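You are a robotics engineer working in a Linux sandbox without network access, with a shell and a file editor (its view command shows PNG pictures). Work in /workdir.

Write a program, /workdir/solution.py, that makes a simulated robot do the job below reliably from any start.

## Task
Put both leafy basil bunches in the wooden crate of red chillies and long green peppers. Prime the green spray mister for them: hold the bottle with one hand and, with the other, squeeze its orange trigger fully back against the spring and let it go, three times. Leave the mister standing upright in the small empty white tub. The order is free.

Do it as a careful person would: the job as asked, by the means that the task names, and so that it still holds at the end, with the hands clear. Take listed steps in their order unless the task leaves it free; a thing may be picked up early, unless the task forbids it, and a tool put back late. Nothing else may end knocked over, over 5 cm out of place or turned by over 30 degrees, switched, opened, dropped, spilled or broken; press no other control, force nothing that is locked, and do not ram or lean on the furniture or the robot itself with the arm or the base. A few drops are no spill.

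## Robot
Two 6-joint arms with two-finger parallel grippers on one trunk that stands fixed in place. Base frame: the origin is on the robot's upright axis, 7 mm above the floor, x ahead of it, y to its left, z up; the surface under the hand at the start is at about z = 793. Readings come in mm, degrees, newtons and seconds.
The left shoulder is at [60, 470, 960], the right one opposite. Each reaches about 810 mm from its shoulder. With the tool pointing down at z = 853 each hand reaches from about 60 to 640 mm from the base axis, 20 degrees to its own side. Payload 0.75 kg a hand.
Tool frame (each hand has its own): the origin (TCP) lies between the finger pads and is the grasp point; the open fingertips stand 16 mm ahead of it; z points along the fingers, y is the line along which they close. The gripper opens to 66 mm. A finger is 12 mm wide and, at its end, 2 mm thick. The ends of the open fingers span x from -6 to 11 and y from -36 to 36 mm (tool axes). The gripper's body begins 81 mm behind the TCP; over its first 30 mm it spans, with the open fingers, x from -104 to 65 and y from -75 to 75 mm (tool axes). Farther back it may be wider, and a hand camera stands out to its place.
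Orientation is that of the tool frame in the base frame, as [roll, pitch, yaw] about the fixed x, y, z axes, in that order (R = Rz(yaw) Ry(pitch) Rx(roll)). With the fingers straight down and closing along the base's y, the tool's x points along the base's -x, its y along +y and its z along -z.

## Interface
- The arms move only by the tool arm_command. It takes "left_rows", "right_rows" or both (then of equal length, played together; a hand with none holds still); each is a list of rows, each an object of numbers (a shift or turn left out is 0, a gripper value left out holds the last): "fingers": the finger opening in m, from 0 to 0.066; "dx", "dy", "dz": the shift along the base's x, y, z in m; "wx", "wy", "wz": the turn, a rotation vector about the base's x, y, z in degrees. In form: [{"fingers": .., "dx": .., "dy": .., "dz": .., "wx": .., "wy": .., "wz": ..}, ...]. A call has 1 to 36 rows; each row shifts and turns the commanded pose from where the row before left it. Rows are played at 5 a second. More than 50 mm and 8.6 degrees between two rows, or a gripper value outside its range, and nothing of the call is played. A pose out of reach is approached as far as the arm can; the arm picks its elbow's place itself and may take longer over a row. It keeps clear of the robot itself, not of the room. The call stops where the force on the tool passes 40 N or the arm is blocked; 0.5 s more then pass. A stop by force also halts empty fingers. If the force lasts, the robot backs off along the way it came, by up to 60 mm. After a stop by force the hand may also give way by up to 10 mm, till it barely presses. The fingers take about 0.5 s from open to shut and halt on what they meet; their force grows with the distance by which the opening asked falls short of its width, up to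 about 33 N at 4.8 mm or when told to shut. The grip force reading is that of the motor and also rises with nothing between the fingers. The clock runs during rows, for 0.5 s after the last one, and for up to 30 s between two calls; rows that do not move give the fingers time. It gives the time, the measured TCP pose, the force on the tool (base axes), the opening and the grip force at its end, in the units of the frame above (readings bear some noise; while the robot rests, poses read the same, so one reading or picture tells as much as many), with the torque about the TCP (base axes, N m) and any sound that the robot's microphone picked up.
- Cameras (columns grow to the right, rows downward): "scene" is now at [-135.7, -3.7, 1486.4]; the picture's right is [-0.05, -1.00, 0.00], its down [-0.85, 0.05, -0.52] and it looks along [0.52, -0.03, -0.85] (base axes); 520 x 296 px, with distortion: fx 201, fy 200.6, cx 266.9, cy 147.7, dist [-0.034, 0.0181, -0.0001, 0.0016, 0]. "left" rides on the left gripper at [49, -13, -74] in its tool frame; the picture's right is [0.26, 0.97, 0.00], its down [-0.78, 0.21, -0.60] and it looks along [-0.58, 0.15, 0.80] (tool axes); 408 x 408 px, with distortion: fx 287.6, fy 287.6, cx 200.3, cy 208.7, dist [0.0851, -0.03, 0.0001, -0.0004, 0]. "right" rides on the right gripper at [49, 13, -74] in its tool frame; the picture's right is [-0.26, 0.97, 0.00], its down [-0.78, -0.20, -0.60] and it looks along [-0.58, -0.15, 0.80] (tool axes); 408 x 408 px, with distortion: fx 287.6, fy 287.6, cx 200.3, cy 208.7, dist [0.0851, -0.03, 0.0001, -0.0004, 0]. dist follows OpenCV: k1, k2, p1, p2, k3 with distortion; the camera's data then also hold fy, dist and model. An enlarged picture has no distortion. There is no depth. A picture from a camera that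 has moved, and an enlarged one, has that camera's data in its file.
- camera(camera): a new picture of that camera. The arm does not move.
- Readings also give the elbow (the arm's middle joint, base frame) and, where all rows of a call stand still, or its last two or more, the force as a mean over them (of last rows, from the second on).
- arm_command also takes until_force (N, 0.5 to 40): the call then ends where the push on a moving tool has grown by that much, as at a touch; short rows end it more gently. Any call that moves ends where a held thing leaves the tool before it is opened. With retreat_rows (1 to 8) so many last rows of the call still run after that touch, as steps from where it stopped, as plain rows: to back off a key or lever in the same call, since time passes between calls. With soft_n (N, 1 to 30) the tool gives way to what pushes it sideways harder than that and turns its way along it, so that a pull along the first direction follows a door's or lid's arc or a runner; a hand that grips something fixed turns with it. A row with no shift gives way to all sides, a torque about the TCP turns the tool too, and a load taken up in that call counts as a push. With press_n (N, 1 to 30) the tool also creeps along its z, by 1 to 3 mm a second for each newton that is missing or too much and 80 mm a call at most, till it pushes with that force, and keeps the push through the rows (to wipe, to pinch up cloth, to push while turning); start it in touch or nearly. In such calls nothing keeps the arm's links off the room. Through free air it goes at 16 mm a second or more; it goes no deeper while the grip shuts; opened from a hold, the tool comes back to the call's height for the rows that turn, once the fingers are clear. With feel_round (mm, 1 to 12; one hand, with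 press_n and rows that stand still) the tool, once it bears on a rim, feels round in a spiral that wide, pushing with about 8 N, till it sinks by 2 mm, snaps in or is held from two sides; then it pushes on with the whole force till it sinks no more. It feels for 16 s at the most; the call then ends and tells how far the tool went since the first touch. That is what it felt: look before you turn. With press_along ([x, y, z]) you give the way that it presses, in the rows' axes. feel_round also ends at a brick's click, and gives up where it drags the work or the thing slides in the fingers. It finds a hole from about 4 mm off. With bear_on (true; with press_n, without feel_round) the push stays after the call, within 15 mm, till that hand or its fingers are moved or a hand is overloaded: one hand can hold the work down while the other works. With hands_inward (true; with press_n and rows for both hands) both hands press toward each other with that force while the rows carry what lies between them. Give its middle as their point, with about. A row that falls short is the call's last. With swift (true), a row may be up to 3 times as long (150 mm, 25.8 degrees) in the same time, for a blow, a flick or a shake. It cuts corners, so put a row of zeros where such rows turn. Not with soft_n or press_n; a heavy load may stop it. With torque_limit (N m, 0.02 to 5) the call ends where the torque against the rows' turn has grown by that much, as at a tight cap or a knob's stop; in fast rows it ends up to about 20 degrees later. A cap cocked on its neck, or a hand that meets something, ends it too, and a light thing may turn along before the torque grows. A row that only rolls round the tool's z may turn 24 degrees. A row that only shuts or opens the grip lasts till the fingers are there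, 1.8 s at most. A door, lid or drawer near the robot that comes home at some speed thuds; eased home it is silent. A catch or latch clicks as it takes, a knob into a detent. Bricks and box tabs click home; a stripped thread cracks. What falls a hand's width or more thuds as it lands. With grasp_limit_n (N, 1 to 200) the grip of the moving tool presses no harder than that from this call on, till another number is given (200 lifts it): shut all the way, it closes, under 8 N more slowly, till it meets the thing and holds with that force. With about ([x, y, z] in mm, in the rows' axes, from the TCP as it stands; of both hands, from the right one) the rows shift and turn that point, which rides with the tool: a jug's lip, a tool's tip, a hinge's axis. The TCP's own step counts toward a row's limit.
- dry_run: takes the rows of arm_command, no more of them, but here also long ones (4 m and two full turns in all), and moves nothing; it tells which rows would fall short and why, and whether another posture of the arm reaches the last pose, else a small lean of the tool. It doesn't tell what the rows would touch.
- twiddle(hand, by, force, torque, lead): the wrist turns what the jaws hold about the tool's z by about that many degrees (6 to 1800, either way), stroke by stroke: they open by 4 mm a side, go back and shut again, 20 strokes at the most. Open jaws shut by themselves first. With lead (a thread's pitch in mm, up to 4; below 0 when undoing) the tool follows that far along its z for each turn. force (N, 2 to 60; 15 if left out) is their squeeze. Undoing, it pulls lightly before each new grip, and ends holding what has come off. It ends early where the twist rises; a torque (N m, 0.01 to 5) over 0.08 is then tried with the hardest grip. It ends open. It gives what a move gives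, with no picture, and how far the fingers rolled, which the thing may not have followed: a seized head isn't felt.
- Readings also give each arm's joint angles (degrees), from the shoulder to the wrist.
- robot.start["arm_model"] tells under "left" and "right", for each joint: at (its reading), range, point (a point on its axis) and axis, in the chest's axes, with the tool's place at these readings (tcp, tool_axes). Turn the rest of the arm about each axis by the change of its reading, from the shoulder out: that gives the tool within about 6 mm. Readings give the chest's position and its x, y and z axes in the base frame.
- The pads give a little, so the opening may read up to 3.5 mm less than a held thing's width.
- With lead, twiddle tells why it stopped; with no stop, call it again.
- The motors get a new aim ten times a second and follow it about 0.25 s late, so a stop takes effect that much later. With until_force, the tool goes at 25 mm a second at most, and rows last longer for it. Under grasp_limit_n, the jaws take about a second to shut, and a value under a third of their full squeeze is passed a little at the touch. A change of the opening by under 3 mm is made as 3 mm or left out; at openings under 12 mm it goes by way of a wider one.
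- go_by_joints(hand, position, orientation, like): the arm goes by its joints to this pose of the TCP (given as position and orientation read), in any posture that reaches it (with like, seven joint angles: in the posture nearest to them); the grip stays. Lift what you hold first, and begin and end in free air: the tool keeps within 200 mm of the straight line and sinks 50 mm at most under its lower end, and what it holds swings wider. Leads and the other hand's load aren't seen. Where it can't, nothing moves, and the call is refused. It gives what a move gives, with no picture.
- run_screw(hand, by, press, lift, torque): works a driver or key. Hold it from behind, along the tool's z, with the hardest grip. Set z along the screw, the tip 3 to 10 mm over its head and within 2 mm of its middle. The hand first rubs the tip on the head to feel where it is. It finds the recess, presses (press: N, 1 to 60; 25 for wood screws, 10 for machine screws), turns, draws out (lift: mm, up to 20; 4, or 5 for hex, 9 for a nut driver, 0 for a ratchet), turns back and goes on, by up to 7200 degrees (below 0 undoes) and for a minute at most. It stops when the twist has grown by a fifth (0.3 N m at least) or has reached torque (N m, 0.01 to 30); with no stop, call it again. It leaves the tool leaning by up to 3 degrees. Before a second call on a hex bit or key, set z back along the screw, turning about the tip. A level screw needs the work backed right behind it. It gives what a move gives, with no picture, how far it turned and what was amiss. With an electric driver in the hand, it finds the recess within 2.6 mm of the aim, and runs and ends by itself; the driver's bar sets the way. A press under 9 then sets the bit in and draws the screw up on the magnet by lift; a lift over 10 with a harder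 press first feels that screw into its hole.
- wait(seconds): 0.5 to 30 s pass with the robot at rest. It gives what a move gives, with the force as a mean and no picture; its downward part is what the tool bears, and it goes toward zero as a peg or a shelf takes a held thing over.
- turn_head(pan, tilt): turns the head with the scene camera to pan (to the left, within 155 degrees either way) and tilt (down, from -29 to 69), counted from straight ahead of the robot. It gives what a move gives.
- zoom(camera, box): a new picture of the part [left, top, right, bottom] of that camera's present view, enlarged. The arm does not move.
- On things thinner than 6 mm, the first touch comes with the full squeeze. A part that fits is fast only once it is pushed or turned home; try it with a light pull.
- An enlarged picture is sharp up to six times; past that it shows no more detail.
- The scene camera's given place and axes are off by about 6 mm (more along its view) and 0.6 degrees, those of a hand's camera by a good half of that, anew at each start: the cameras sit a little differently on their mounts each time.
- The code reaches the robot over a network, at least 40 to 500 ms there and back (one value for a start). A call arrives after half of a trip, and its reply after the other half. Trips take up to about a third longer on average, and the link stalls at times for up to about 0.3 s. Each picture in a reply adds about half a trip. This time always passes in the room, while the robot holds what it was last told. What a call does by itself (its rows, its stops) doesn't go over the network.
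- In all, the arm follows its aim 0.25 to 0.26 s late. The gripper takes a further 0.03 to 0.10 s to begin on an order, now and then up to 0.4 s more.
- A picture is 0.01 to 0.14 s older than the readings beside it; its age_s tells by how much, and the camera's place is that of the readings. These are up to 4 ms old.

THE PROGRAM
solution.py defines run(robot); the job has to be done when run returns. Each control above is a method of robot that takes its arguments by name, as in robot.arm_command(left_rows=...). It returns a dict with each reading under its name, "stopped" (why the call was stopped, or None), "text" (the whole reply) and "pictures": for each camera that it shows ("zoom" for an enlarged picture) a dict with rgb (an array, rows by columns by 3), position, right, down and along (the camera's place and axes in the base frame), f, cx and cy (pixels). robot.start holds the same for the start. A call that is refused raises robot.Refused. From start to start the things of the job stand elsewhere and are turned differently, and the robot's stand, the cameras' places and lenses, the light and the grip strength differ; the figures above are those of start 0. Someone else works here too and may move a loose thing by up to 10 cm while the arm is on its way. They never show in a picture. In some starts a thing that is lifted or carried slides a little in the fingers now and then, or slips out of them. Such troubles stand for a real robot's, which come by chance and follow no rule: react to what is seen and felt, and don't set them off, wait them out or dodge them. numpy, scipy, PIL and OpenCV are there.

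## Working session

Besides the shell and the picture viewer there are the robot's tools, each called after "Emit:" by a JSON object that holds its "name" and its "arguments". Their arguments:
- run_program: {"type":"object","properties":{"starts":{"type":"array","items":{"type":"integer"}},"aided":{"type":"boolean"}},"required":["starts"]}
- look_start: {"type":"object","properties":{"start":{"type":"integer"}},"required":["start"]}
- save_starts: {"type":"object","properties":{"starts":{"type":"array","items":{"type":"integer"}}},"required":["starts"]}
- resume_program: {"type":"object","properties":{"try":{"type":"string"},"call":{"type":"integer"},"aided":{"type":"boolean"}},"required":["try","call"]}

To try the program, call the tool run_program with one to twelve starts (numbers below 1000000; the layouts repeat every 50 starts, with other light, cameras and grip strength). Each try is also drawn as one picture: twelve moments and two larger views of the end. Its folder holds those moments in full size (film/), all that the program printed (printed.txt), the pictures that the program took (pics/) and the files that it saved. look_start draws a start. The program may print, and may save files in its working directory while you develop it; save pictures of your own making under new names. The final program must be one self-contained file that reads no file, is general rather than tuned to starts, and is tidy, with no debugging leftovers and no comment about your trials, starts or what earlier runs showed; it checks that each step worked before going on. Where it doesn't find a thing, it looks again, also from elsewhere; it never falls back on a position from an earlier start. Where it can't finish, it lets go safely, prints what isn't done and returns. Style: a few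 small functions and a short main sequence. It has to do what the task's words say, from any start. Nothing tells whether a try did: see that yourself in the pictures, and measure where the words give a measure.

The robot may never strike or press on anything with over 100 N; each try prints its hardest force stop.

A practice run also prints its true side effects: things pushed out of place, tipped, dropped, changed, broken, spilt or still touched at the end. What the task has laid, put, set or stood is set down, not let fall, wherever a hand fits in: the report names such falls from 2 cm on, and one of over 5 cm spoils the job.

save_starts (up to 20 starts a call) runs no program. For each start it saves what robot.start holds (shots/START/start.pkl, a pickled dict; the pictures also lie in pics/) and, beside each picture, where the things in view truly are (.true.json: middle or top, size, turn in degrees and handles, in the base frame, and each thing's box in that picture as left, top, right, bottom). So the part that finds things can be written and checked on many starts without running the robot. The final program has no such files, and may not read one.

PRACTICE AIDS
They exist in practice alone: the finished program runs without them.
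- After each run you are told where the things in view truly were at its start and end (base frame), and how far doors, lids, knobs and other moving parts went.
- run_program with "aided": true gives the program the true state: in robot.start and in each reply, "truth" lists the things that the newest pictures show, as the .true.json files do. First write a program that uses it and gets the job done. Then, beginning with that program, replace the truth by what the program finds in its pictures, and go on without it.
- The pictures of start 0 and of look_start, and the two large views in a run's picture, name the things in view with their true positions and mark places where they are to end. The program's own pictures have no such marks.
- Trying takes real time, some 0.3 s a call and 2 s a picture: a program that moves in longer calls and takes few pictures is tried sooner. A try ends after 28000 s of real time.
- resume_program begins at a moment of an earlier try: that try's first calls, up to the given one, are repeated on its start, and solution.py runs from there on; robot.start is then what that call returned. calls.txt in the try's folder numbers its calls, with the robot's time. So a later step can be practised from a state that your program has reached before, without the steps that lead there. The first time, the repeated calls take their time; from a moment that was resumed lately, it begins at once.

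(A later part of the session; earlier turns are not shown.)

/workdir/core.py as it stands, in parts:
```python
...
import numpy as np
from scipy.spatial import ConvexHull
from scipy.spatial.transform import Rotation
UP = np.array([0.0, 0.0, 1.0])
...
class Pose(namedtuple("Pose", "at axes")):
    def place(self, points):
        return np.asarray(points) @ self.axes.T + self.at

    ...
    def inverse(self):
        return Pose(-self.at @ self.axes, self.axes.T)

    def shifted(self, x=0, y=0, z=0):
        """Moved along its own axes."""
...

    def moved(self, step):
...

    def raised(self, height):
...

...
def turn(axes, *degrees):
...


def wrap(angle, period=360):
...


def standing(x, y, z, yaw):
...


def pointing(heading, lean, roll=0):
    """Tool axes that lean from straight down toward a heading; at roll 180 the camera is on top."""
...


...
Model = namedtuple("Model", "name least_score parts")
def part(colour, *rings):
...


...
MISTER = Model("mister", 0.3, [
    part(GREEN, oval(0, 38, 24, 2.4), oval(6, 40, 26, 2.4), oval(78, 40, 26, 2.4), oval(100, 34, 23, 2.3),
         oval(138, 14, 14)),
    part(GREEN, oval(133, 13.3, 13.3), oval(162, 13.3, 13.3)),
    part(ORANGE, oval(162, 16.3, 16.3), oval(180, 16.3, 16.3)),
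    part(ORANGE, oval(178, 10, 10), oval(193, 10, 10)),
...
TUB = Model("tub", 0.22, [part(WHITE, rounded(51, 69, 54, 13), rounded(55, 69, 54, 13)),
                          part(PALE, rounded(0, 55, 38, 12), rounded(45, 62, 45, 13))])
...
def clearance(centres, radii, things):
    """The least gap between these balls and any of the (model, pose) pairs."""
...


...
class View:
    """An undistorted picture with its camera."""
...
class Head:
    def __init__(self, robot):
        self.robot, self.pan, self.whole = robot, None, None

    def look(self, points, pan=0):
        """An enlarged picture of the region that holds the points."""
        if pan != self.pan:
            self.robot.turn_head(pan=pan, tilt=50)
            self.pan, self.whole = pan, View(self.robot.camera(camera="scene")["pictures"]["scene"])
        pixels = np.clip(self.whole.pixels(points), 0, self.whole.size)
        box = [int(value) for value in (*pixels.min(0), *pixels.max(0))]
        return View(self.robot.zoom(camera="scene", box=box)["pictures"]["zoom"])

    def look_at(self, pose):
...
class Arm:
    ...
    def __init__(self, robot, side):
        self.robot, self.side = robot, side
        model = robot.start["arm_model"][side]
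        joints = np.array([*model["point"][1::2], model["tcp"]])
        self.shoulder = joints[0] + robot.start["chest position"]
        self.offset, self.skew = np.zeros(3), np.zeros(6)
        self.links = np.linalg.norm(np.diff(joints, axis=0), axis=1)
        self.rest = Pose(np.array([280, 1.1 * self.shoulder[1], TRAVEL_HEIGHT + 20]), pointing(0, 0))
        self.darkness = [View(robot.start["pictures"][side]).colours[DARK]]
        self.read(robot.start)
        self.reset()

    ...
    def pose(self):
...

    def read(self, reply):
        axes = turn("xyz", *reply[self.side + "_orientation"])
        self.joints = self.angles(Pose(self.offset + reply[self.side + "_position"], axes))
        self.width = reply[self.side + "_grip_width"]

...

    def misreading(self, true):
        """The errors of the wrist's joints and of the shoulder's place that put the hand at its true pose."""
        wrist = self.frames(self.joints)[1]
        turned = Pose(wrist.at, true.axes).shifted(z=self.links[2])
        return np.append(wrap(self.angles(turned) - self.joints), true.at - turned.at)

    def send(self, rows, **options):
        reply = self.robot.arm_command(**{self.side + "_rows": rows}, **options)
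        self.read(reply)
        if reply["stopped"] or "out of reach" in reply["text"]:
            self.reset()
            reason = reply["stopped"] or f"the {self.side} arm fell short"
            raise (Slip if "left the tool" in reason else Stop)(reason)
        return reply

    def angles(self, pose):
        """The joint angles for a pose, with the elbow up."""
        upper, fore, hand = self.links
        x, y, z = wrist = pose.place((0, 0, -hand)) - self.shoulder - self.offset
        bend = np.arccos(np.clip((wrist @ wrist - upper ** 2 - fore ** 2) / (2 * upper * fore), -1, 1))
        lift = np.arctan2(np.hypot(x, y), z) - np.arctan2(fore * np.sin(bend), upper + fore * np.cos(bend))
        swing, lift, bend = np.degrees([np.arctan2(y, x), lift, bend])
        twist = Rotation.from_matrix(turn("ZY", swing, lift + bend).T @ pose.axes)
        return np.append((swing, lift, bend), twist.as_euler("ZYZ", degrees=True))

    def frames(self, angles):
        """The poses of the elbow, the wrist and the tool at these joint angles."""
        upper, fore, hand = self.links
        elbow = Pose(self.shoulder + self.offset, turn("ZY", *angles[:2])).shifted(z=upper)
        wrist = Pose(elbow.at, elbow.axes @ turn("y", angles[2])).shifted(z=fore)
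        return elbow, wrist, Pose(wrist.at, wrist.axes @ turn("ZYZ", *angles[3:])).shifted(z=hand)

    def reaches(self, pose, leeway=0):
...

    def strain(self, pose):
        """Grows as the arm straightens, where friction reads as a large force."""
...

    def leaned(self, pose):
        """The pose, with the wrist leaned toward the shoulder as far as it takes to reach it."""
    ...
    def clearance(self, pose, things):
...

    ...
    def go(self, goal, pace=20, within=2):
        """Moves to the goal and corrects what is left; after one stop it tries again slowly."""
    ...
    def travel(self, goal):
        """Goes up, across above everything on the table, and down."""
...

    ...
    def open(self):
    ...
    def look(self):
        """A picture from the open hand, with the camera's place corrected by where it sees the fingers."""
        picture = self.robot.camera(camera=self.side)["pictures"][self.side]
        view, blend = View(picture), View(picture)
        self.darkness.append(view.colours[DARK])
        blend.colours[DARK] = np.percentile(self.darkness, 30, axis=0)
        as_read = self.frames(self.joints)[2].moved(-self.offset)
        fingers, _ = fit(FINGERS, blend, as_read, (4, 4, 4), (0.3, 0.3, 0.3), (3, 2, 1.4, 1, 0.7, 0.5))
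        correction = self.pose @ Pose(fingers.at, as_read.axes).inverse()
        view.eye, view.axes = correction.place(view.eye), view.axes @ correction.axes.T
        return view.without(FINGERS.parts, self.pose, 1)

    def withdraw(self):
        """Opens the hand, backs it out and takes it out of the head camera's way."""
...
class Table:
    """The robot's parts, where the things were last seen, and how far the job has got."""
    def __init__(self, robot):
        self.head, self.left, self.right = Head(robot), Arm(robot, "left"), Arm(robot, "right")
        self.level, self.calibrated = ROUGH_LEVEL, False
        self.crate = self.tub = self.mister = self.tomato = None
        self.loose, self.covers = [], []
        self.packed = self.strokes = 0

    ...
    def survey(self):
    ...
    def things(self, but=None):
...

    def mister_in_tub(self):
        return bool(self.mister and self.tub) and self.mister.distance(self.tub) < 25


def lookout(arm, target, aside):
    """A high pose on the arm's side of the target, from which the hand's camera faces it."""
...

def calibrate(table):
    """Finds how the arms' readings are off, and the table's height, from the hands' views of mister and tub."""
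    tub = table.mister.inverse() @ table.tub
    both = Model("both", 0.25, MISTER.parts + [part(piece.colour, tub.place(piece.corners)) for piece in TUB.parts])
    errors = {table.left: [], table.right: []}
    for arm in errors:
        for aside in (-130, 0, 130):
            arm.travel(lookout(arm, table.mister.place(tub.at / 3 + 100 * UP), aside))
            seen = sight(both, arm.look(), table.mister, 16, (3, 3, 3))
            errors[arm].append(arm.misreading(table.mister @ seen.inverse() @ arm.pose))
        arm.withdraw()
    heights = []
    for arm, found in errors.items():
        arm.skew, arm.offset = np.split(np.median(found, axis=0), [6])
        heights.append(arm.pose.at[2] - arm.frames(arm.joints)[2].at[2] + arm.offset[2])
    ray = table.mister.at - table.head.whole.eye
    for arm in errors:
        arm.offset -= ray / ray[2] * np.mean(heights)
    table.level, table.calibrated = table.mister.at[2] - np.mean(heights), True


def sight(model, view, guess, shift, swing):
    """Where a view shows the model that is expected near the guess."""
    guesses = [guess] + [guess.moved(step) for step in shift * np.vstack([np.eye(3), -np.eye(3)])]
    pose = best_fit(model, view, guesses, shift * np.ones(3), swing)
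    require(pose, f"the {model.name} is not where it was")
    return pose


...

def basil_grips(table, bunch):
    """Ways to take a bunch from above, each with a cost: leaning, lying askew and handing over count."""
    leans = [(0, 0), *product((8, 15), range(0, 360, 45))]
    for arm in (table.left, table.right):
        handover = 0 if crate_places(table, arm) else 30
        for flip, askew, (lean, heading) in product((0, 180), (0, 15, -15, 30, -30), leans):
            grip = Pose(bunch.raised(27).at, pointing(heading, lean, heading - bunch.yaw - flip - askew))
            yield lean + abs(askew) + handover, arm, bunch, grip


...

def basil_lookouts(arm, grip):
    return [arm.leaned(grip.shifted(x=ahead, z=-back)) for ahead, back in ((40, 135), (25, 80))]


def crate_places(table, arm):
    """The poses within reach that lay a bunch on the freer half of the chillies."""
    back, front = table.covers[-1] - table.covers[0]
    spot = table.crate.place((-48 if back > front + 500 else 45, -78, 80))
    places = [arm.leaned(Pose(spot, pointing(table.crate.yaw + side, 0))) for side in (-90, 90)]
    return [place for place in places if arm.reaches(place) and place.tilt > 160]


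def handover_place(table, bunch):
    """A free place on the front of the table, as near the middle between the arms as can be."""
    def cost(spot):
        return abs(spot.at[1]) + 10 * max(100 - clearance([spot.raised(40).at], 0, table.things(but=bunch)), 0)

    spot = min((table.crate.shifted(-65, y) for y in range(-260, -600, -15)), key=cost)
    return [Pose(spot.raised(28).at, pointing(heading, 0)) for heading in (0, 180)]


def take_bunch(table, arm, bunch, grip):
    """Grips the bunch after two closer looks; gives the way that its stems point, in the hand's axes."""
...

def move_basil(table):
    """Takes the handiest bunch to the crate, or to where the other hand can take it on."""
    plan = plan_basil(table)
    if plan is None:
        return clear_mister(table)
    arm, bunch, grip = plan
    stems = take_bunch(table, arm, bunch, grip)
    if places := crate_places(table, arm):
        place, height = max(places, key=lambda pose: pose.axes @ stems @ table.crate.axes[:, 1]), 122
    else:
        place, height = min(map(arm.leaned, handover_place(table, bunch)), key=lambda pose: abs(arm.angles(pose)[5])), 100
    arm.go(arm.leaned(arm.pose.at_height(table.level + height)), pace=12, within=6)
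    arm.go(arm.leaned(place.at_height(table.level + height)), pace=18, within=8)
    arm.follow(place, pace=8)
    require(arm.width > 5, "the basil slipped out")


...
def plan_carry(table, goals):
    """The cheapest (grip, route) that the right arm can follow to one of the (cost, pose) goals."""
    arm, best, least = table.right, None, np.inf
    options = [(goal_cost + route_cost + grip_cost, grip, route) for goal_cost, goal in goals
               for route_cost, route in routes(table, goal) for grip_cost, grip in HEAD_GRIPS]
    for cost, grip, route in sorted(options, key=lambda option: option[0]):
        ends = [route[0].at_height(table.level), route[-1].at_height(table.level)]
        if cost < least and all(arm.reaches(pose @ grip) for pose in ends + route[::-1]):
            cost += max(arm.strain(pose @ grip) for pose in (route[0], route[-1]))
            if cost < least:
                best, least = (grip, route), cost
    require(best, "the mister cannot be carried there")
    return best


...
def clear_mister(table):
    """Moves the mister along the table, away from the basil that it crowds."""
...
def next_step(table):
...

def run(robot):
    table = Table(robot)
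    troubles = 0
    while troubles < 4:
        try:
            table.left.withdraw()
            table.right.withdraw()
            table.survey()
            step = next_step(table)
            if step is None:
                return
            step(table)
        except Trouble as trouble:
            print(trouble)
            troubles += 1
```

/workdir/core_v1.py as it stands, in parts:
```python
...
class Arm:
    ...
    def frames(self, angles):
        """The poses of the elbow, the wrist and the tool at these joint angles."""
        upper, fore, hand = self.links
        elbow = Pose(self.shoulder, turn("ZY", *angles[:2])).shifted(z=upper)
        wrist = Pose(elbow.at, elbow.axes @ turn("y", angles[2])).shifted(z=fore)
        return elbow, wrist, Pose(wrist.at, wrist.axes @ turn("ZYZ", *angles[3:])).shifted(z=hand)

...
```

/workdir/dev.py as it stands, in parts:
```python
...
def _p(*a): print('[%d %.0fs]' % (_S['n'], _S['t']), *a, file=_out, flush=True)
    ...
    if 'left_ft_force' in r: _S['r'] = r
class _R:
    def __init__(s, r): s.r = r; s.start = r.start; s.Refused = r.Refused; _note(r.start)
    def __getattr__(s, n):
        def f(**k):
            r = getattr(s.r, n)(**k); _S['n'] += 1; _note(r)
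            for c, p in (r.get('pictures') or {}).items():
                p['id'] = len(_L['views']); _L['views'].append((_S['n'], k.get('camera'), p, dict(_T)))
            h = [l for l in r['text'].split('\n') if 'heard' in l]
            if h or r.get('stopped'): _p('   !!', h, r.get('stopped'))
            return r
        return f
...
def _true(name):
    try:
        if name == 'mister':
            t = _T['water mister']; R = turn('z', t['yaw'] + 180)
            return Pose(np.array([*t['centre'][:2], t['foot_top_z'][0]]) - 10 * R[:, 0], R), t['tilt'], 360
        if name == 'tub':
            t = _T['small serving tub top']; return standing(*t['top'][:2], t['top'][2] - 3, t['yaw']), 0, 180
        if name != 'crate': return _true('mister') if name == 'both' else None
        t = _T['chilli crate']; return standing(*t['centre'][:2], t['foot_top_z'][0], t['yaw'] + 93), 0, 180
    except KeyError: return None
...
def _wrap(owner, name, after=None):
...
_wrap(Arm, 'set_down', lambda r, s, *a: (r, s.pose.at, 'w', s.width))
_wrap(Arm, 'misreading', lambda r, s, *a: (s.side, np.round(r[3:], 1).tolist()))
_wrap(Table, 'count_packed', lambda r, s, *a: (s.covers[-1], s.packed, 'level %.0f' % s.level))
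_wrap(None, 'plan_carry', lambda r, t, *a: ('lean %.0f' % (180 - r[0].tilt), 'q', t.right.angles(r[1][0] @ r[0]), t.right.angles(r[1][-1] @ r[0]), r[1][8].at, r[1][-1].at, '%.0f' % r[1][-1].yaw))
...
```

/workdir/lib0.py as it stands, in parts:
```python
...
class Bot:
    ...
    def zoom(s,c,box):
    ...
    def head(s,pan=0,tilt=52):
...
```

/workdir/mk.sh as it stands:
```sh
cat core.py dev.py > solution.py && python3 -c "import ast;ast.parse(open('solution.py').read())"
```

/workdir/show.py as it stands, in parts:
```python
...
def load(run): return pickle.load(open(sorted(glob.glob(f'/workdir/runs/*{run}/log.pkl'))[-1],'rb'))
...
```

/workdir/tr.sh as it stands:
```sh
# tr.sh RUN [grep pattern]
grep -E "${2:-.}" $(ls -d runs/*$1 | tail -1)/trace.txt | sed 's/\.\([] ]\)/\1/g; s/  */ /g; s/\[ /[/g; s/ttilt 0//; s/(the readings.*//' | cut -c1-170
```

```bash
cd /workdir
cat > tc.py <<'E'
import pickle,glob,sys
from core import *
from scipy.optimize import least_squares
np.set_printoptions(precision=1,suppress=True,linewidth=200)
class R: start=pickle.load(open('shots/0/start.pkl','rb'))
A={s:Arm(R,s) for s in('left','right')}
for f in sorted(glob.glob('runs/01[23]_*/log.pkl')):
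    L=pickle.load(open(f,'rb')); S=[]
    m=[x for x in L['fits'] if x[1]=='mister'][0]; head=Pose(*m[2]); eye=m[4][0]
    for x in L['fits']:
        if x[1]=='both':
            n,side,_,T=L['views'][x[0]]; mv=[k for k in L['moves'] if k[0]<n and k[1]==side][-1]
            S.append((side,mv[7],Pose(*mv[4]).inverse()@Pose(*x[2])))
    t=T['water mister']; Rm=turn('z',t['yaw']+180); true=Pose(np.array([*t['centre'][:2],t['foot_top_z'][0]])-10*Rm[:,0],Rm)
    ray=head.at-eye
    def unpack(x):
        return standing(*(head.at+ray/ray[2]*x[2]+(*x[:2],0)),head.yaw+x[3]),dict(zip(('left','right'),x[4:].reshape(2,6)))
    def res(x):
        mister,skew=unpack(x); r=[x/([10,10,10,1]+[1.5,.4,.4,4,4,4]*2)]
        for side,q,seen in S:
            hand=A[side].frames(q+skew[side])[2]; e=mister.inverse()@hand@seen
            r+=[(e.place(100*UP)-100*UP)/3,Rotation.from_matrix(e.axes).as_rotvec(degrees=True)/.7,(hand.at-A[side].frames(q)[2].at)/10]
        return np.concatenate(r)
    o=least_squares(res,np.zeros(16),loss='soft_l1'); mister,skew=unpack(o.x)
    print(f[9:-8],'err',mister.at-true.at,'%.1f'%wrap(mister.yaw-true.yaw),'shift',o.x[:2],skew['left'],skew['right'],'cost %.0f'%o.cost)
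E
python3 tc.py
```

```text
start26 err [ 3.4 -2.2  2.4] 0.1 shift [-9.4  3.5] [ 0.2 -0.3 -0.1 -0.9 -0.1 -2. ] [-2.4 -0.1  0.1  4.4 -0.9 -1.1] cost 11
start1 err [ 1.5 -2.8  0.9] -0.2 shift [3.5 3.8] [ 0.7  0.1  0.1 -1.7 -0.6  1.8] [ 0.5 -0.1 -0.  -2.6 -0.9 -0.2] cost 5
start10 err [ 4.  -3.   0.1] -0.2 shift [-7.8 -4.4] [-0.4 -0.1 -0.1  1.7 -0.3 -0.2] [ 1.4  0.1  0.1 -3.9 -1.  -4.1] cost 5
start11 err [ 2.3 -3.7  0.6] -2.4 shift [ -2.5 -16.4] [ 1.3 -0.3 -0.1 -3.8 -0.9  0.7] [-0.8  0.1  0.1  0.6  0.1 -3.4] cost 8
start19 err [-6.  -2.4  1.5] 2.2 shift [ -9.2 -11. ] [ 2.3 -0.3 -0.1 -7.1  1.6  0.9] [ 0.3 -0.   0.1 -0.6  0.8 -1. ] cost 8
start23 err [-10.    0.9   5.5] 0.0 shift [-1.6 -5.8] [-0.8  0.  -0.  -0.1  1.3 -1.2] [-0.   0.1 -0.   1.1  1.5 -0.2] cost 9
start24 err [-9.8  0.7  2. ] 0.3 shift [-1.4 -4.7] [-0.3 -0.  -0.1  0.8  0.7  2. ] [ 1.3  0.1  0.  -3.6  1.9  1.9] cost 6
start8 err [ 3.5 -7.   0.2] -0.9 shift [-14.7  -4. ] [ 2.1 -0.4 -0.1 -5.6 -0.4 -1.1] [-0.2  0.   0.1 -3.1  0.3 -0.9] cost 12
start9 err [ 2.5 -0.4 -0.8] 0.3 shift [ 4.5 -8.3] [ 0.   0.   0.  -0.1 -0.1 -4. ] [ 1.1  0.   0.1 -2.2 -0.5  1.9] cost 4
```

```bash
cd /workdir && cp core.py core_v2.py && cat > ed.py <<'E'
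class Ed:
    def __init__(s,f='core.py'): s.f=f; s.t=open(f).read()
    def rep(s,a,b):
        assert s.t.count(a)==1,(s.t.count(a),a); s.t=s.t.replace(a,b)
    def span(s,a,b,new):
        assert s.t.count(a)==1,(s.t.count(a),a); i=s.t.index(a); j=s.t.index(b,i) if b else len(s.t); s.t=s.t[:i]+new+s.t[j:]
    def save(s): open(s.f,'w').write(s.t)
E
python3 - <<'E'
from ed import Ed
e=Ed()
e.rep("from scipy.spatial import ConvexHull","from scipy.optimize import least_squares\nfrom scipy.spatial import ConvexHull")
e.rep("        self.offset, self.skew = np.zeros(3), np.zeros(6)\n","        self.skew = np.zeros(6)\n")
e.rep("Pose(self.offset + reply[self.side + \"_position\"], axes)","Pose(np.array(reply[self.side + \"_position\"]), axes)")
e.span("    def misreading(self","    def send(","")
e.rep(" - self.shoulder - self.offset"," - self.shoulder")
e.rep("Pose(self.shoulder + self.offset,","Pose(self.shoulder,")
e.rep("self.frames(self.joints)[2].moved(-self.offset)","self.frames(self.joints)[2]")
e.rep("self.robot, self.pan, self.whole = robot, None, None","self.robot, self.pan, self.whole, self.misplaced = robot, None, None, np.zeros(3)")
e.rep('''        return View(self.robot.zoom(camera="scene", box=box)["pictures"]["zoom"])
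''','''        view = View(self.robot.zoom(camera="scene", box=box)["pictures"]["zoom"])
        view.eye += self.misplaced
        return view
''')
e.span("def calibrate(table):","def sight(",'''def calibrate(table):
    """Finds the table's height and how joints and head camera are off, from the hands' views of mister and tub."""
    mister, arms, looks = table.mister, (table.left, table.right), []
    tub = mister.inverse() @ table.tub
    pair = Model("mister or tub", 0.25, MISTER.parts + [part(one.colour, tub.place(one.corners)) for one in TUB.parts])
    for index, arm in enumerate(arms):
        for aside in (-130, 0, 130):
            arm.travel(lookout(arm, mister.place(tub.at / 3 + 100 * UP), aside))
            looks.append((index, arm.joints, arm.pose.inverse() @ sight(pair, arm.look(), mister, 16, (3, 3, 3))))
        arm.withdraw()
    ray = mister.at - table.head.whole.eye

    def misfits(errors):
        x, y, z, yaw = errors[:4]
        true = standing(*(mister.at + ray / ray[2] * z + (x, y, 0)), mister.yaw + yaw)
        yield errors / ([10, 10, 10, 1] + [1.5, 0.4, 0.4, 4, 4, 4] * 2)
        for index, joints, seen in looks:
            as_read, hand = (arms[index].frames(joints + skew)[2] for skew in (0, errors[4:].reshape(2, 6)[index]))
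            gap = true.raised(100).inverse() @ hand @ seen.shifted(z=100)
            yield from (gap.at / 3, Rotation.from_matrix(gap.axes).as_rotvec(True) / 0.7, (hand.at - as_read.at) / 10)

    errors = least_squares(lambda guess: np.concatenate(list(misfits(guess))), np.zeros(16), loss="soft_l1").x
    table.left.skew, table.right.skew = errors[4:].reshape(2, 6)
    table.head.misplaced[:2], table.level, table.calibrated = errors[:2], mister.at[2] + errors[2], True


''')
e.span("def basil_grips(","def basil_lookouts(",'''def basil_grips(arm, bunch):
    """Grips from above near the bunch's balance point, each with a cost: leaning, lying askew and strain count."""
    leans = [(0, 0), *product((8, 15), range(0, 360, 45))]
    for flip, askew, (lean, heading) in product((0, 180), (0, 12, -12, 24, -24), leans):
        axes = pointing(heading, lean, heading - bunch.yaw - flip - askew)
        grip = Pose(bunch.place((10, 0, 23 + 25 * abs(axes[2, 1]))), axes)
        if arm.reaches(grip):
            yield lean + 1.5 * abs(askew) + arm.strain(grip), grip


def plan_basil(table, bunch):
    """The handiest (arm, grip) that leaves room around the hand, or None."""
    options = [(cost, table.left, grip) for cost, grip in basil_grips(table.left, bunch)]
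    direct = crate_places(table, table.right)
    if direct or handover_places(table, bunch)[0].at[1] > bunch.at[1] + 50:
        options += [(cost + (5 if direct else 30), table.right, grip) for cost, grip in basil_grips(table.right, bunch)]
    best, least = None, np.inf
    for cost, arm, grip in table.by_cost(options):
        if cost < least:
            room = min(arm.clearance(pose, table.things(but=bunch)) for pose in [grip, *basil_lookouts(arm, grip)])
            cost += 3 * max(15 - room, 0)
            if room > 0 and cost < least:
                best, least = (arm, grip), cost
    return best


''')
e.rep("-78, 80))","-78, 76))")
e.rep("def handover_place(table","def handover_places(table")
e.rep("abs(spot.at[1]) + 10 * max(100 - clearance","abs(spot.at[1] - 20) + 10 * max(80 - clearance")
e.rep("return [Pose(spot.raised(28).at, pointing(heading, 0)) for heading in (0, 180)]","return [table.right.leaned(Pose(spot.raised(25).at, pointing(heading, 0))) for heading in (0, 180)]")
e.span("def move_basil(table):","    arm.go(arm.leaned(arm.pose.at_height",'''def move_basil(table):
    """Takes the nearest bunch to the crate, or to where the other hand can take it on."""
    for bunch in sorted(table.loose, key=table.crate.distance):
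        if plan := plan_basil(table, bunch):
            return carry_bunch(table, bunch, *plan)
    clear_mister(table)


def carry_bunch(table, bunch, arm, grip):
    stems = take_bunch(table, arm, bunch, grip)
    if places := crate_places(table, arm):
        place, height = max(places, key=lambda pose: pose.axes @ stems @ table.crate.axes[:, 1]), 122
    else:
        place, height = min(handover_places(table, bunch), key=lambda pose: abs(arm.angles(pose)[5])), 100
''')
e.rep('''    def mister_in_tub(self):''','''    def by_cost(self, options):
        """Options that begin with their cost, cheapest first; after a trouble, others get their turn."""
        spread = np.random.default_rng(self.troubles).uniform(0, 8 * self.troubles, len(options))
        return sorted([(cost + extra, *rest) for (cost, *rest), extra in zip(options, spread)], key=lambda one: one[0])

    def mister_in_tub(self):''')
e.rep("self.packed = self.strokes = 0","self.packed = self.strokes = self.troubles = 0")
e.rep("for cost, grip, route in sorted(options, key=lambda option: option[0]):","for cost, grip, route in table.by_cost(options):")
e.span("def run(robot):",None,'''def run(robot):
    table = Table(robot)
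    for _ in range(16):
        try:
            table.left.withdraw()
            table.right.withdraw()
            table.survey()
            step = next_step(table)
            if step is None or table.troubles > 3:
                return
            step(table)
            table.troubles = 0
        except Trouble as trouble:
            print(trouble)
            table.troubles += 1
''')
e.save()
e=Ed('dev.py')
e.rep("_wrap(Arm, 'misreading', lambda r, s, *a: (s.side, np.round(r[3:], 1).tolist()))\n","_wrap(None, 'calibrate', lambda r, t: (t.left.skew.round(1).tolist(), t.right.skew.round(1).tolist(), t.head.misplaced, 'level err %.0f' % (t.level - _true('mister')[0].at[2])))\n")
e.rep("name == 'both'","name == 'mister or tub'")
e.rep("            h = [l for l","""            if n == 'arm_command': _held(r, 'left' if 'left_rows' in k else 'right')
            h = [l for l""")
e.rep("if 'heard' in l]","if 'heard' in l or 'out of reach' in l]")
e.rep("class _R:",'''def _held(r, side):
    ts = [t for t in r.get('truth') or [] if t['name'] in ('basil bunch', 'water mister')]
    if ts and r[side + '_grip_width'] < 64:
        p = np.array(r[side + '_position']); t = min(ts, key=lambda t: np.linalg.norm((t['centre'] - p)[:2]))
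        _p('      held', t['name'][:5], p, (t['centre'] - p) @ turn('xyz', *r[side + '_orientation']), 'tilt', t['tilt'], 'foot', t['foot_top_z'][0], 'w', r[side + '_grip_width'])
class _R:''')
e.save()
E
sh mk.sh; python3 -c "
from scipy.spatial.transform import Rotation as R; print(R.identity().as_rotvec(True))"
```

```text
[0. 0. 0.]
```

Emit:
{"name": "run_program", "arguments": {"starts": [1,9,19,23,24,20,33,39], "aided": true}}

```text
start 1: the program ran to its end; ended at 489 s after 241 calls; force stops 0; side effects: none; picture: runs/019_start1/film.png
truly, at the start (base frame, mm): basil bunch middle [391.0, 13.0, 841.0], turned -3.0 degrees; chilli crate middle [459.0, 258.0, 846.0], turned -93.0 degrees; basil bunch middle [387.0, -76.0, 833.0], turned -3.0 degrees; water mister middle [372.0, -163.0, 917.0], turned -21.0 degrees; water mister trigger middle [343.0, -152.0, 985.0], turned to -0.0 degrees (shut 0.0, open 20.0); small serving tub top [540.0, -250.0, 808.0], turned 174.0 degrees; red chilli middle [375.0, 193.0, 818.0], turned 104.0 degrees; red chilli middle [433.0, 180.0, 817.0], turned 179.0 degrees; red chilli middle [440.0, 162.0, 820.0], turned -172.0 degrees; red chilli middle [456.0, 152.0, 833.0], turned -178.0 degrees; small serving tub middle [540.0, -250.0, 832.0], turned 174.0 degrees; long green pepper middle [423.0, 279.0, 856.0], turned 81.0 degrees; red chilli middle [458.0, 190.0, 833.0], turned -173.0 degrees; long green pepper middle [383.0, 325.0, 873.0], turned -113.0 degrees; long green pepper middle [363.0, 297.0, 831.0], turned 86.0 degrees; long green pepper middle [384.0, 292.0, 829.0], turned 82.0 degrees
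truly, at the end (base frame, mm): basil bunch middle [509.0, 171.0, 887.0], turned 94.0 degrees; chilli crate middle [459.0, 258.0, 846.0], turned -93.0 degrees; basil bunch middle [395.0, 195.0, 869.0], turned 134.0 degrees; water mister middle [545.0, -252.0, 921.0], turned 173.0 degrees; water mister trigger middle [576.0, -256.0, 989.0], turned to -0.0 degrees (shut 0.0, open 20.0); long green pepper middle [375.0, 349.0, 864.0], turned -102.0 degrees; long green pepper middle [384.0, 325.0, 870.0], turned -114.0 degrees; long green pepper middle [408.0, 319.0, 863.0], turned -103.0 degrees; long green pepper middle [431.0, 315.0, 879.0], turned 92.0 degrees; long green pepper middle [402.0, 330.0, 847.0], turned -108.0 degrees; long green pepper middle [437.0, 400.0, 818.0], turned -13.0 degrees; long green pepper middle [466.0, 387.0, 841.0], turned -4.0 degrees; long green pepper middle [425.0, 361.0, 821.0], turned -43.0 degrees; long green pepper middle [363.0, 297.0, 831.0], turned 86.0 degrees; long green pepper middle [483.0, 409.0, 818.0], turned -19.0 degrees; long green pepper middle [460.0, 285.0, 874.0], turned 95.0 degrees
truly, parts that move: water mister trigger turns from 0 (shut) to 20 (open) degrees: -0 at the start, -0 to 20 on the way, -0 at the end
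stopped in row 11 (right hand): the held thing left the tool; the commanded pose is now the measured one

start 9: the program ran to its end; ended at 416 s after 218 calls; force stops 0; side effects: none; picture: runs/019_start9/film.png
truly, at the start (base frame, mm): basil bunch middle [343.0, 81.0, 843.0], turned -3.0 degrees; chilli crate middle [408.0, 328.0, 848.0], turned -93.0 degrees; basil bunch middle [306.0, -38.0, 835.0], turned 172.0 degrees; water mister middle [342.0, -230.0, 919.0], turned -143.0 degrees; water mister trigger middle [367.0, -211.0, 987.0], turned to -0.0 degrees (shut 0.0, open 20.0); small serving tub top [505.0, -112.0, 810.0], turned 86.0 degrees; red chilli middle [325.0, 262.0, 820.0], turned 105.0 degrees; red chilli middle [406.0, 221.0, 835.0], turned -178.0 degrees; red chilli middle [383.0, 249.0, 819.0], turned 179.0 degrees; red chilli middle [390.0, 231.0, 822.0], turned -172.0 degrees; small serving tub middle [505.0, -112.0, 834.0], turned 86.0 degrees; red chilli middle [408.0, 259.0, 836.0], turned -172.0 degrees; yellow oxheart tomato middle [555.0, 191.0, 945.0], turned -81.0 degrees; pink beef tomato middle [477.0, 102.0, 843.0], turned -84.0 degrees; red chilli middle [450.0, 203.0, 820.0], turned 170.0 degrees; long green pepper middle [372.0, 348.0, 858.0], turned 82.0 degrees
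truly, at the end (base frame, mm): basil bunch middle [475.0, 239.0, 875.0], turned 59.0 degrees; chilli crate middle [408.0, 328.0, 848.0], turned -93.0 degrees; basil bunch middle [369.0, 258.0, 884.0], turned 99.0 degrees; water mister middle [505.0, -106.0, 923.0], turned -94.0 degrees; water mister trigger middle [508.0, -76.0, 991.0], turned to -0.0 degrees (shut 0.0, open 20.0); long green pepper middle [323.0, 418.0, 866.0], turned -102.0 degrees; long green pepper middle [332.0, 393.0, 874.0], turned -112.0 degrees; long green pepper middle [379.0, 385.0, 882.0], turned 92.0 degrees; long green pepper middle [355.0, 389.0, 866.0], turned -102.0 degrees; long green pepper middle [349.0, 399.0, 850.0], turned -109.0 degrees; long green pepper middle [414.0, 456.0, 843.0], turned -4.0 degrees; long green pepper middle [408.0, 355.0, 876.0], turned 96.0 degrees; long green pepper middle [385.0, 469.0, 820.0], turned -12.0 degrees; long green pepper middle [397.0, 357.0, 862.0], turned 83.0 degrees; long green pepper middle [373.0, 429.0, 823.0], turned -43.0 degrees; long green pepper middle [372.0, 346.0, 859.0], turned 82.0 degrees
truly, parts that move: water mister trigger turns from 0 (shut) to 20 (open) degrees: -0 at the start, -0 to 20 on the way, -0 at the end
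the basil is not where it was

start 19: the program ran to its end; ended at 433 s after 213 calls; force stops 0; side effects: none; picture: runs/019_start19/film.png
truly, at the start (base frame, mm): basil bunch middle [308.0, -20.0, 827.0], turned 0.0 degrees; chilli crate middle [359.0, 230.0, 832.0], turned -90.0 degrees; basil bunch middle [288.0, -178.0, 819.0], turned 16.0 degrees; water mister middle [264.0, -301.0, 903.0], turned 65.0 degrees; water mister trigger middle [251.0, -329.0, 971.0], turned to -0.0 degrees (shut 0.0, open 20.0); small serving tub top [450.0, -170.0, 794.0], turned -90.0 degrees; red chilli middle [363.0, 123.0, 819.0], turned -175.0 degrees; yellow oxheart tomato middle [514.0, 101.0, 929.0], turned -78.0 degrees; red chilli middle [346.0, 132.0, 806.0], turned -169.0 degrees; red chilli middle [338.0, 150.0, 803.0], turned -177.0 degrees; pink beef tomato middle [441.0, 8.0, 827.0], turned -81.0 degrees; red chilli middle [280.0, 159.0, 803.0], turned 108.0 degrees; red chilli middle [264.0, 157.0, 801.0], turned 99.0 degrees; red chilli middle [408.0, 107.0, 804.0], turned 173.0 degrees; red chilli middle [363.0, 161.0, 819.0], turned -169.0 degrees; red chilli middle [420.0, 142.0, 841.0], turned -151.0 degrees
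truly, at the end (base frame, mm): basil bunch middle [424.0, 147.0, 870.0], turned 84.0 degrees; chilli crate middle [359.0, 230.0, 832.0], turned -90.0 degrees; basil bunch middle [353.0, 152.0, 857.0], turned 95.0 degrees; water mister middle [449.0, -162.0, 907.0], turned -88.0 degrees; water mister trigger middle [448.0, -131.0, 975.0], turned to -0.0 degrees (shut 0.0, open 20.0); small serving tub top [450.0, -170.0, 794.0], turned -90.0 degrees; long green pepper middle [267.0, 316.0, 847.0], turned -102.0 degrees; orange tomato middle [531.0, 395.0, 900.0], turned -78.0 degrees; long green pepper middle [359.0, 358.0, 826.0], turned 0.0 degrees; long green pepper middle [280.0, 292.0, 854.0], turned -110.0 degrees; long green pepper middle [328.0, 284.0, 865.0], turned 95.0 degrees; long green pepper middle [328.0, 369.0, 804.0], turned -9.0 degrees; long green pepper middle [304.0, 287.0, 848.0], turned -100.0 degrees; long green pepper middle [373.0, 382.0, 804.0], turned -15.0 degrees; long green pepper middle [298.0, 297.0, 832.0], turned -104.0 degrees; long green pepper middle [368.0, 323.0, 821.0], turned 31.0 degrees
truly, parts that move: water mister trigger turns from 0 (shut) to 20 (open) degrees: -0 at the start, -0 to 19.6 on the way, -0 at the end
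stopped in row 7 (left hand): the held thing left the tool; the commanded pose is now the measured one

start 23: the program ran to its end; ended at 253 s after 130 calls; force stops 0; side effects: basil was dropped, not set down; basil bunch was let fall 6 cm into its place; picture: runs/019_start23/film.png
truly, at the start (base frame, mm): basil bunch middle [435.0, 48.0, 827.0], turned 4.0 degrees; chilli crate middle [469.0, 300.0, 831.0], turned -86.0 degrees; basil bunch middle [432.0, -119.0, 819.0], turned 110.0 degrees; water mister middle [474.0, -242.0, 903.0], turned 146.0 degrees; small serving tub top [588.0, -78.0, 793.0], turned 2.0 degrees; red chilli middle [395.0, 224.0, 803.0], turned 112.0 degrees; red chilli middle [430.0, 186.0, 803.0], turned 10.0 degrees; red chilli middle [454.0, 219.0, 802.0], turned -173.0 degrees; long green pepper middle [384.0, 356.0, 859.0], turned -105.0 degrees; long green pepper middle [431.0, 316.0, 842.0], turned 89.0 degrees; red chilli middle [463.0, 202.0, 805.0], turned -165.0 degrees; long green pepper middle [369.0, 325.0, 817.0], turned 94.0 degrees; long green pepper middle [432.0, 355.0, 865.0], turned 98.0 degrees; red chilli middle [480.0, 194.0, 819.0], turned -171.0 degrees; long green pepper middle [408.0, 355.0, 850.0], turned -94.0 degrees; long green pepper middle [390.0, 323.0, 814.0], turned 90.0 degrees
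truly, at the end (base frame, mm): basil bunch middle [454.0, 91.0, 827.0], turned 34.0 degrees; chilli crate middle [469.0, 301.0, 831.0], turned -86.0 degrees; basil bunch middle [522.0, 219.0, 870.0], turned -82.0 degrees; water mister middle [474.0, -242.0, 903.0], turned 146.0 degrees; small serving tub top [588.0, -78.0, 793.0], turned 2.0 degrees; long green pepper middle [374.0, 380.0, 849.0], turned -95.0 degrees; long green pepper middle [385.0, 356.0, 858.0], turned -105.0 degrees; long green pepper middle [433.0, 354.0, 865.0], turned 99.0 degrees; long green pepper middle [409.0, 354.0, 849.0], turned -95.0 degrees; long green pepper middle [402.0, 364.0, 833.0], turned -102.0 degrees; long green pepper middle [459.0, 429.0, 826.0], turned 4.0 degrees; long green pepper middle [428.0, 438.0, 803.0], turned -5.0 degrees; long green pepper middle [421.0, 397.0, 806.0], turned -35.0 degrees; long green pepper middle [466.0, 328.0, 860.0], turned 103.0 degrees; long green pepper middle [473.0, 454.0, 803.0], turned -11.0 degrees; long green pepper middle [455.0, 329.0, 845.0], turned 90.0 degrees
truly, parts that move: water mister trigger turns from 0 (shut) to 20 (open) degrees: -0 at the start, -0 to -0 on the way, -0 at the end
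stopped in row 8 (left hand): the held thing left the tool; the commanded pose is now the measured one
the left arm does not reach
no hand gets at the basil
no hand gets at the basil
no hand gets at the basil
no hand gets at the basil

start 24: the program ran to its end; ended at 411 s after 208 calls; force stops 0; side effects: none; picture: runs/019_start24/film.png
truly, at the start (base frame, mm): basil bunch middle [380.0, 94.0, 836.0], turned 165.0 degrees; chilli crate middle [488.0, 338.0, 841.0], turned -96.0 degrees; basil bunch middle [365.0, -64.0, 828.0], turned -6.0 degrees; water mister middle [506.0, -223.0, 912.0], turned 15.0 degrees; water mister trigger middle [476.0, -231.0, 980.0], turned to -0.0 degrees (shut 0.0, open 20.0); small serving tub top [529.0, -88.0, 803.0], turned 99.0 degrees; small serving tub middle [529.0, -88.0, 827.0], turned 99.0 degrees; red chilli middle [458.0, 261.0, 812.0], turned 176.0 degrees; red chilli middle [480.0, 231.0, 828.0], turned 179.0 degrees; pickling cucumber middle [665.0, -105.0, 949.0], turned 88.0 degrees; red chilli middle [484.0, 269.0, 829.0], turned -176.0 degrees; pink beef tomato middle [543.0, 108.0, 836.0], turned -87.0 degrees; long green pepper middle [453.0, 360.0, 851.0], turned 78.0 degrees; red chilli middle [516.0, 258.0, 815.0], turned 161.0 degrees; pickling cucumber middle [674.0, -183.0, 930.0], turned -71.0 degrees; red chilli middle [475.0, 292.0, 811.0], turned 177.0 degrees
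truly, at the end (base frame, mm): basil bunch middle [535.0, 248.0, 880.0], turned 86.0 degrees; chilli crate middle [488.0, 338.0, 841.0], turned -96.0 degrees; basil bunch middle [441.0, 271.0, 876.0], turned 92.0 degrees; water mister middle [528.0, -77.0, 916.0], turned -82.0 degrees; water mister trigger middle [524.0, -46.0, 984.0], turned to -0.0 degrees (shut 0.0, open 20.0); small serving tub top [529.0, -88.0, 803.0], turned 99.0 degrees; long green pepper middle [409.0, 433.0, 859.0], turned -105.0 degrees; long green pepper middle [416.0, 408.0, 868.0], turned -116.0 degrees; long green pepper middle [439.0, 402.0, 859.0], turned -105.0 degrees; long green pepper middle [463.0, 398.0, 875.0], turned 88.0 degrees; long green pepper middle [434.0, 413.0, 843.0], turned -112.0 degrees; long green pepper middle [395.0, 381.0, 826.0], turned 83.0 degrees; long green pepper middle [454.0, 360.0, 852.0], turned 78.0 degrees; long green pepper middle [491.0, 366.0, 870.0], turned 92.0 degrees; long green pepper middle [415.0, 375.0, 824.0], turned 79.0 degrees; long green pepper middle [480.0, 369.0, 855.0], turned 79.0 degrees
truly, parts that move: water mister trigger turns from 0 (shut) to 20 (open) degrees: -0 at the start, -0 to 20 on the way, -0 at the end

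start 20: the program ran to its end; ended at 442 s after 233 calls; force stops 0; side effects: none; picture: runs/019_start20/film.png
truly, at the start (base frame, mm): basil bunch middle [255.0, -37.0, 839.0], turned 90.0 degrees; chilli crate middle [335.0, 230.0, 844.0], turned -88.0 degrees; basil bunch middle [288.0, -169.0, 832.0], turned -141.0 degrees; water mister middle [286.0, -349.0, 916.0], turned -71.0 degrees; water mister trigger middle [277.0, -320.0, 983.0], turned to -0.0 degrees (shut 0.0, open 20.0); small serving tub top [441.0, -230.0, 806.0], turned -109.0 degrees; yellow oxheart tomato middle [494.0, 107.0, 942.0], turned -76.0 degrees; red chilli middle [343.0, 124.0, 831.0], turned -173.0 degrees; red chilli middle [326.0, 132.0, 818.0], turned -167.0 degrees; pink beef tomato middle [425.0, 12.0, 839.0], turned -79.0 degrees; red chilli middle [318.0, 150.0, 815.0], turned -175.0 degrees; yellow oxheart tomato middle [522.0, 21.0, 927.0], turned -74.0 degrees; red chilli middle [388.0, 110.0, 817.0], turned 175.0 degrees; red chilli middle [400.0, 145.0, 853.0], turned -149.0 degrees; red chilli middle [259.0, 157.0, 816.0], turned 110.0 degrees; red chilli middle [342.0, 162.0, 832.0], turned -167.0 degrees
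truly, at the end (base frame, mm): basil bunch middle [388.0, 169.0, 888.0], turned 92.0 degrees; chilli crate middle [335.0, 230.0, 844.0], turned -88.0 degrees; basil bunch middle [294.0, 160.0, 879.0], turned 105.0 degrees; water mister middle [445.0, -224.0, 919.0], turned -110.0 degrees; water mister trigger middle [456.0, -195.0, 987.0], turned to -0.0 degrees (shut 0.0, open 20.0); small serving tub top [441.0, -230.0, 806.0], turned -109.0 degrees; orange tomato middle [502.0, 401.0, 912.0], turned -76.0 degrees; long green pepper middle [243.0, 313.0, 862.0], turned -97.0 degrees; long green pepper middle [330.0, 359.0, 839.0], turned 2.0 degrees; long green pepper middle [303.0, 286.0, 878.0], turned 97.0 degrees; long green pepper middle [254.0, 289.0, 870.0], turned -107.0 degrees; long green pepper middle [345.0, 383.0, 816.0], turned -13.0 degrees; long green pepper middle [278.0, 287.0, 862.0], turned -95.0 degrees; long green pepper middle [300.0, 368.0, 816.0], turned -6.0 degrees; long green pepper middle [272.0, 296.0, 845.0], turned -102.0 degrees; long green pepper middle [341.0, 324.0, 833.0], turned 31.0 degrees
truly, parts that move: water mister trigger turns from 0 (shut) to 20 (open) degrees: -0 at the start, -0 to 20 on the way, -0 at the end
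the basil is not where it was
stopped in row 8 (left hand): the held thing left the tool; the commanded pose is now the measured one

start 33: the program ran to its end; ended at 526 s after 232 calls; force stops 0; side effects: none; picture: runs/019_start33/film.png
truly, at the start (base frame, mm): basil bunch middle [336.0, 47.0, 844.0], turned -4.0 degrees; chilli crate middle [405.0, 292.0, 848.0], turned -94.0 degrees; basil bunch middle [304.0, -24.0, 836.0], turned 177.0 degrees; water mister middle [284.0, -192.0, 920.0], turned 163.0 degrees; water mister trigger middle [313.0, -201.0, 988.0], turned to -0.0 degrees (shut 0.0, open 20.0); small serving tub top [485.0, -185.0, 810.0], turned 93.0 degrees; red chilli middle [401.0, 185.0, 836.0], turned -179.0 degrees; red chilli middle [385.0, 196.0, 822.0], turned -173.0 degrees; red chilli middle [379.0, 214.0, 819.0], turned 178.0 degrees; red chilli middle [321.0, 228.0, 820.0], turned 104.0 degrees; pink beef tomato middle [470.0, 65.0, 844.0], turned -85.0 degrees; red chilli middle [404.0, 224.0, 836.0], turned -173.0 degrees; red chilli middle [445.0, 167.0, 821.0], turned 169.0 degrees; yellow oxheart tomato middle [550.0, 153.0, 946.0], turned -82.0 degrees; red chilli middle [460.0, 201.0, 858.0], turned -155.0 degrees; red chilli middle [436.0, 214.0, 822.0], turned 164.0 degrees
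truly, at the end (base frame, mm): basil bunch middle [457.0, 206.0, 888.0], turned 92.0 degrees; chilli crate middle [405.0, 292.0, 848.0], turned -94.0 degrees; basil bunch middle [364.0, 215.0, 901.0], turned 87.0 degrees; water mister middle [475.0, -178.0, 924.0], turned -85.0 degrees; water mister trigger middle [472.0, -147.0, 991.0], turned to -0.0 degrees (shut 0.0, open 20.0); long green pepper middle [322.0, 384.0, 866.0], turned -103.0 degrees; long green pepper middle [331.0, 359.0, 873.0], turned -114.0 degrees; long green pepper middle [378.0, 349.0, 881.0], turned 91.0 degrees; long green pepper middle [354.0, 354.0, 865.0], turned -103.0 degrees; long green pepper middle [349.0, 364.0, 850.0], turned -109.0 degrees; long green pepper middle [414.0, 420.0, 843.0], turned -5.0 degrees; long green pepper middle [385.0, 433.0, 821.0], turned -13.0 degrees; long green pepper middle [372.0, 395.0, 823.0], turned -44.0 degrees; long green pepper middle [406.0, 318.0, 876.0], turned 93.0 degrees; long green pepper middle [395.0, 320.0, 861.0], turned 81.0 degrees; long green pepper middle [421.0, 384.0, 838.0], turned 26.0 degrees
truly, parts that move: water mister trigger turns from 0 (shut) to 20 (open) degrees: -0 at the start, -0 to 20 on the way, -0 at the end
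the basil is not where it was
stopped in row 7 (right hand): the held thing left the tool; the commanded pose is now the measured one

start 39: the program ran to its end; ended at 346 s after 193 calls; force stops 0; side effects: none; picture: runs/019_start39/film.png
truly, at the start (base frame, mm): basil bunch middle [282.0, -89.0, 831.0], turned 42.0 degrees; chilli crate middle [362.0, 188.0, 836.0], turned -90.0 degrees; basil bunch middle [290.0, -251.0, 824.0], turned 112.0 degrees; water mister middle [287.0, -397.0, 907.0], turned 96.0 degrees; water mister trigger middle [290.0, -428.0, 975.0], turned to -0.0 degrees (shut 0.0, open 20.0); small serving tub top [430.0, -259.0, 798.0], turned -85.0 degrees; orange tomato middle [534.0, 353.0, 904.0], turned -78.0 degrees; yellow plum tomato middle [625.0, 463.0, 925.0], turned 23.0 degrees; long green pepper middle [361.0, 317.0, 832.0], turned -1.0 degrees; long green pepper middle [377.0, 340.0, 808.0], turned -15.0 degrees; yellow plum tomato middle [624.0, 392.0, 924.0], turned -32.0 degrees; yellow plum tomato middle [619.0, 418.0, 880.0], turned 73.0 degrees; orange tomato middle [551.0, 272.0, 918.0], turned -72.0 degrees; yellow plum tomato middle [657.0, 438.0, 945.0], turned 90.0 degrees; orange tomato middle [608.0, 308.0, 951.0], turned -67.0 degrees; yellow plum tomato middle [630.0, 459.0, 882.0], turned 3.0 degrees
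truly, at the end (base frame, mm): basil bunch middle [427.0, 112.0, 880.0], turned 97.0 degrees; chilli crate middle [362.0, 188.0, 836.0], turned -90.0 degrees; basil bunch middle [316.0, 120.0, 870.0], turned 107.0 degrees; water mister middle [434.0, -252.0, 911.0], turned -87.0 degrees; water mister trigger middle [432.0, -221.0, 979.0], turned to -0.0 degrees (shut 0.0, open 20.0); small serving tub top [431.0, -259.0, 798.0], turned -85.0 degrees; long green pepper middle [273.0, 273.0, 854.0], turned -99.0 degrees; long green pepper middle [361.0, 317.0, 831.0], turned -1.0 degrees; orange tomato middle [534.0, 353.0, 904.0], turned -78.0 degrees; long green pepper middle [282.0, 249.0, 863.0], turned -109.0 degrees; long green pepper middle [331.0, 327.0, 808.0], turned -9.0 degrees; long green pepper middle [377.0, 340.0, 808.0], turned -15.0 degrees; long green pepper middle [330.0, 244.0, 870.0], turned 95.0 degrees; long green pepper middle [306.0, 246.0, 854.0], turned -98.0 degrees; long green pepper middle [300.0, 256.0, 838.0], turned -105.0 degrees; long green pepper middle [322.0, 287.0, 811.0], turned -39.0 degrees
truly, parts that move: water mister trigger turns from 0 (shut) to 20 (open) degrees: -0 at the start, -0 to 19.1 on the way, -0 at the end
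```

```bash
cd /workdir && for s in 1 19 23 20 33; do echo == $s; sh tr.sh 019_start$s 'held [bw]|shut|!! \[\]' | grep -B4 '!!' | cut -c1-110; done; for s in 1 9 19 23 24 20 33 39; do sh tr.sh 019_start$s 'level err'; done
```

```text
== 1
[72 159s] held basil [381 -80 901] [5 -6 0] tilt 5 foot 866.0 w 54.7
[73 167s] held basil [388 -11 912] [5 4 3] tilt 12 foot 870.0 w 54.7
[74 169s] held basil [388 -3 913] [7 4 4] tilt 11 foot 871.0 w 54.7
[75 173s] held basil [389 -6 831] [6 2 -3] tilt 0 foot 805.0 w 50.4
[75 173s] !! [] stopped in row 11 (right hand): the held thing left the tool; the commanded pose is now the me
== 19
[89 188s] held basil [312 -55 909] [-15 12 -7] tilt 3 foot 885.0 w 54.1
[90 193s] held basil [332 132 926] [-20 3 -6] tilt 2 foot 901.0 w 54.1
[91 194s] held basil [326 138 914] [-20 3 -6] tilt 1 foot 892.0 w 54.1
[92 197s] held basil [324 137 871] [-26 1 -15] tilt 19 foot 839.0 w 50.2
[92 197s] !! [] stopped in row 7 (left hand): the held thing left the tool; the commanded pose is now the meas
== 23
[44 97s] held basil [421 43 820] [-16 4 -4] tilt 0 foot 790.0 w 52.6
[44 97s] shut left w 52.6 [413 42 819] lean 15 q [-56 65 40 15 79 -65]
[45 100s] held basil [419 44 918] [-17 5 17] tilt 13 foot 857.0 w 50.0
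[46 103s] held basil [475 139 922] [63 -10 88] tilt 0 foot 790.0 w 29.8
[46 103s] !! [] stopped in row 8 (left hand): the held thing left the tool; the commanded pose is now the meas
== 20
[108 217s] held basil [304 -83 915] [2 12 -4] tilt 2 foot 891.0 w 54.5
[109 218s] held basil [303 -84 919] [2 12 -4] tilt 2 foot 895.0 w 54.5
[110 223s] held basil [293 177 930] [2 -1 -2] tilt 17 foot 886.0 w 54.5
[111 226s] held basil [297 175 879] [-15 -3 -0] tilt 21 foot 830.0 w 45.4
[111 226s] !! [] stopped in row 8 (left hand): the held thing left the tool; the commanded pose is now the mea
== 33
[156 366s] shut left w 49.2 [318 -72 974] lean 70 q [-81 47 69 82 59 70]
[192 443s] held water [326 -83 1021] [-41 0 94] tilt 0 foot 807.0 w 23.8
[192 443s] shut right w 23.8 [322 -80 1016] lean 31 q [47 19 83 25 58 124]
[193 446s] held water [326 -81 1071] [-70 1 134] tilt 0 foot 807.0 w 0.0
[193 446s] !! [] stopped in row 7 (right hand): the held thing left the tool; the commanded pose is now the me
[30 75s] calibrate [0.6, 0.1, 0.0, -1.7, -0.5, 1.8] [0.7, -0.0, 0.0, -2.6, -1.0, 0.2] [3 4 0] level err 1
[30 71s] calibrate [-0.1, 0.0, -0.0, -0.0, 0.0, -4.4] [1.2, 0.0, 0.1, -2.1, -0.5, 1.9] [4 -7 0] level err -0
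[30 74s] calibrate [2.4, -0.3, -0.1, -7.1, 1.6, 0.9] [0.3, -0.0, 0.1, -0.6, 0.8, -1.1] [-9 -11 0] level err 2
[30 70s] calibrate [-0.8, 0.0, -0.0, -0.1, 1.1, -1.3] [-0.0, 0.1, -0.1, 1.1, 1.5, -0.1] [-1 -5 0] level err 6
[30 73s] calibrate [-0.4, -0.1, -0.1, 0.8, 0.6, 2.0] [1.2, 0.2, 0.0, -3.6, 1.9, 1.9] [-1 -6 0] level err 2
[30 67s] calibrate [-1.5, -0.0, 0.1, 3.6, -2.6, -2.6] [-0.9, -0.2, 0.1, 2.8, -2.1, -4.9] [-1 -11 0] level err -0
[30 84s] calibrate [-0.6, -0.1, -0.0, 1.1, 0.2, 2.1] [1.6, 0.1, 0.1, -3.0, -0.7, 0.8] [5 -2 0] level err 1
[33 66s] calibrate [-0.3, 0.0, 0.1, -0.1, -0.3, -0.0] [-0.6, 0.1, -0.0, -0.6, 0.3, -3.6] [11 15 0] level err -5
```

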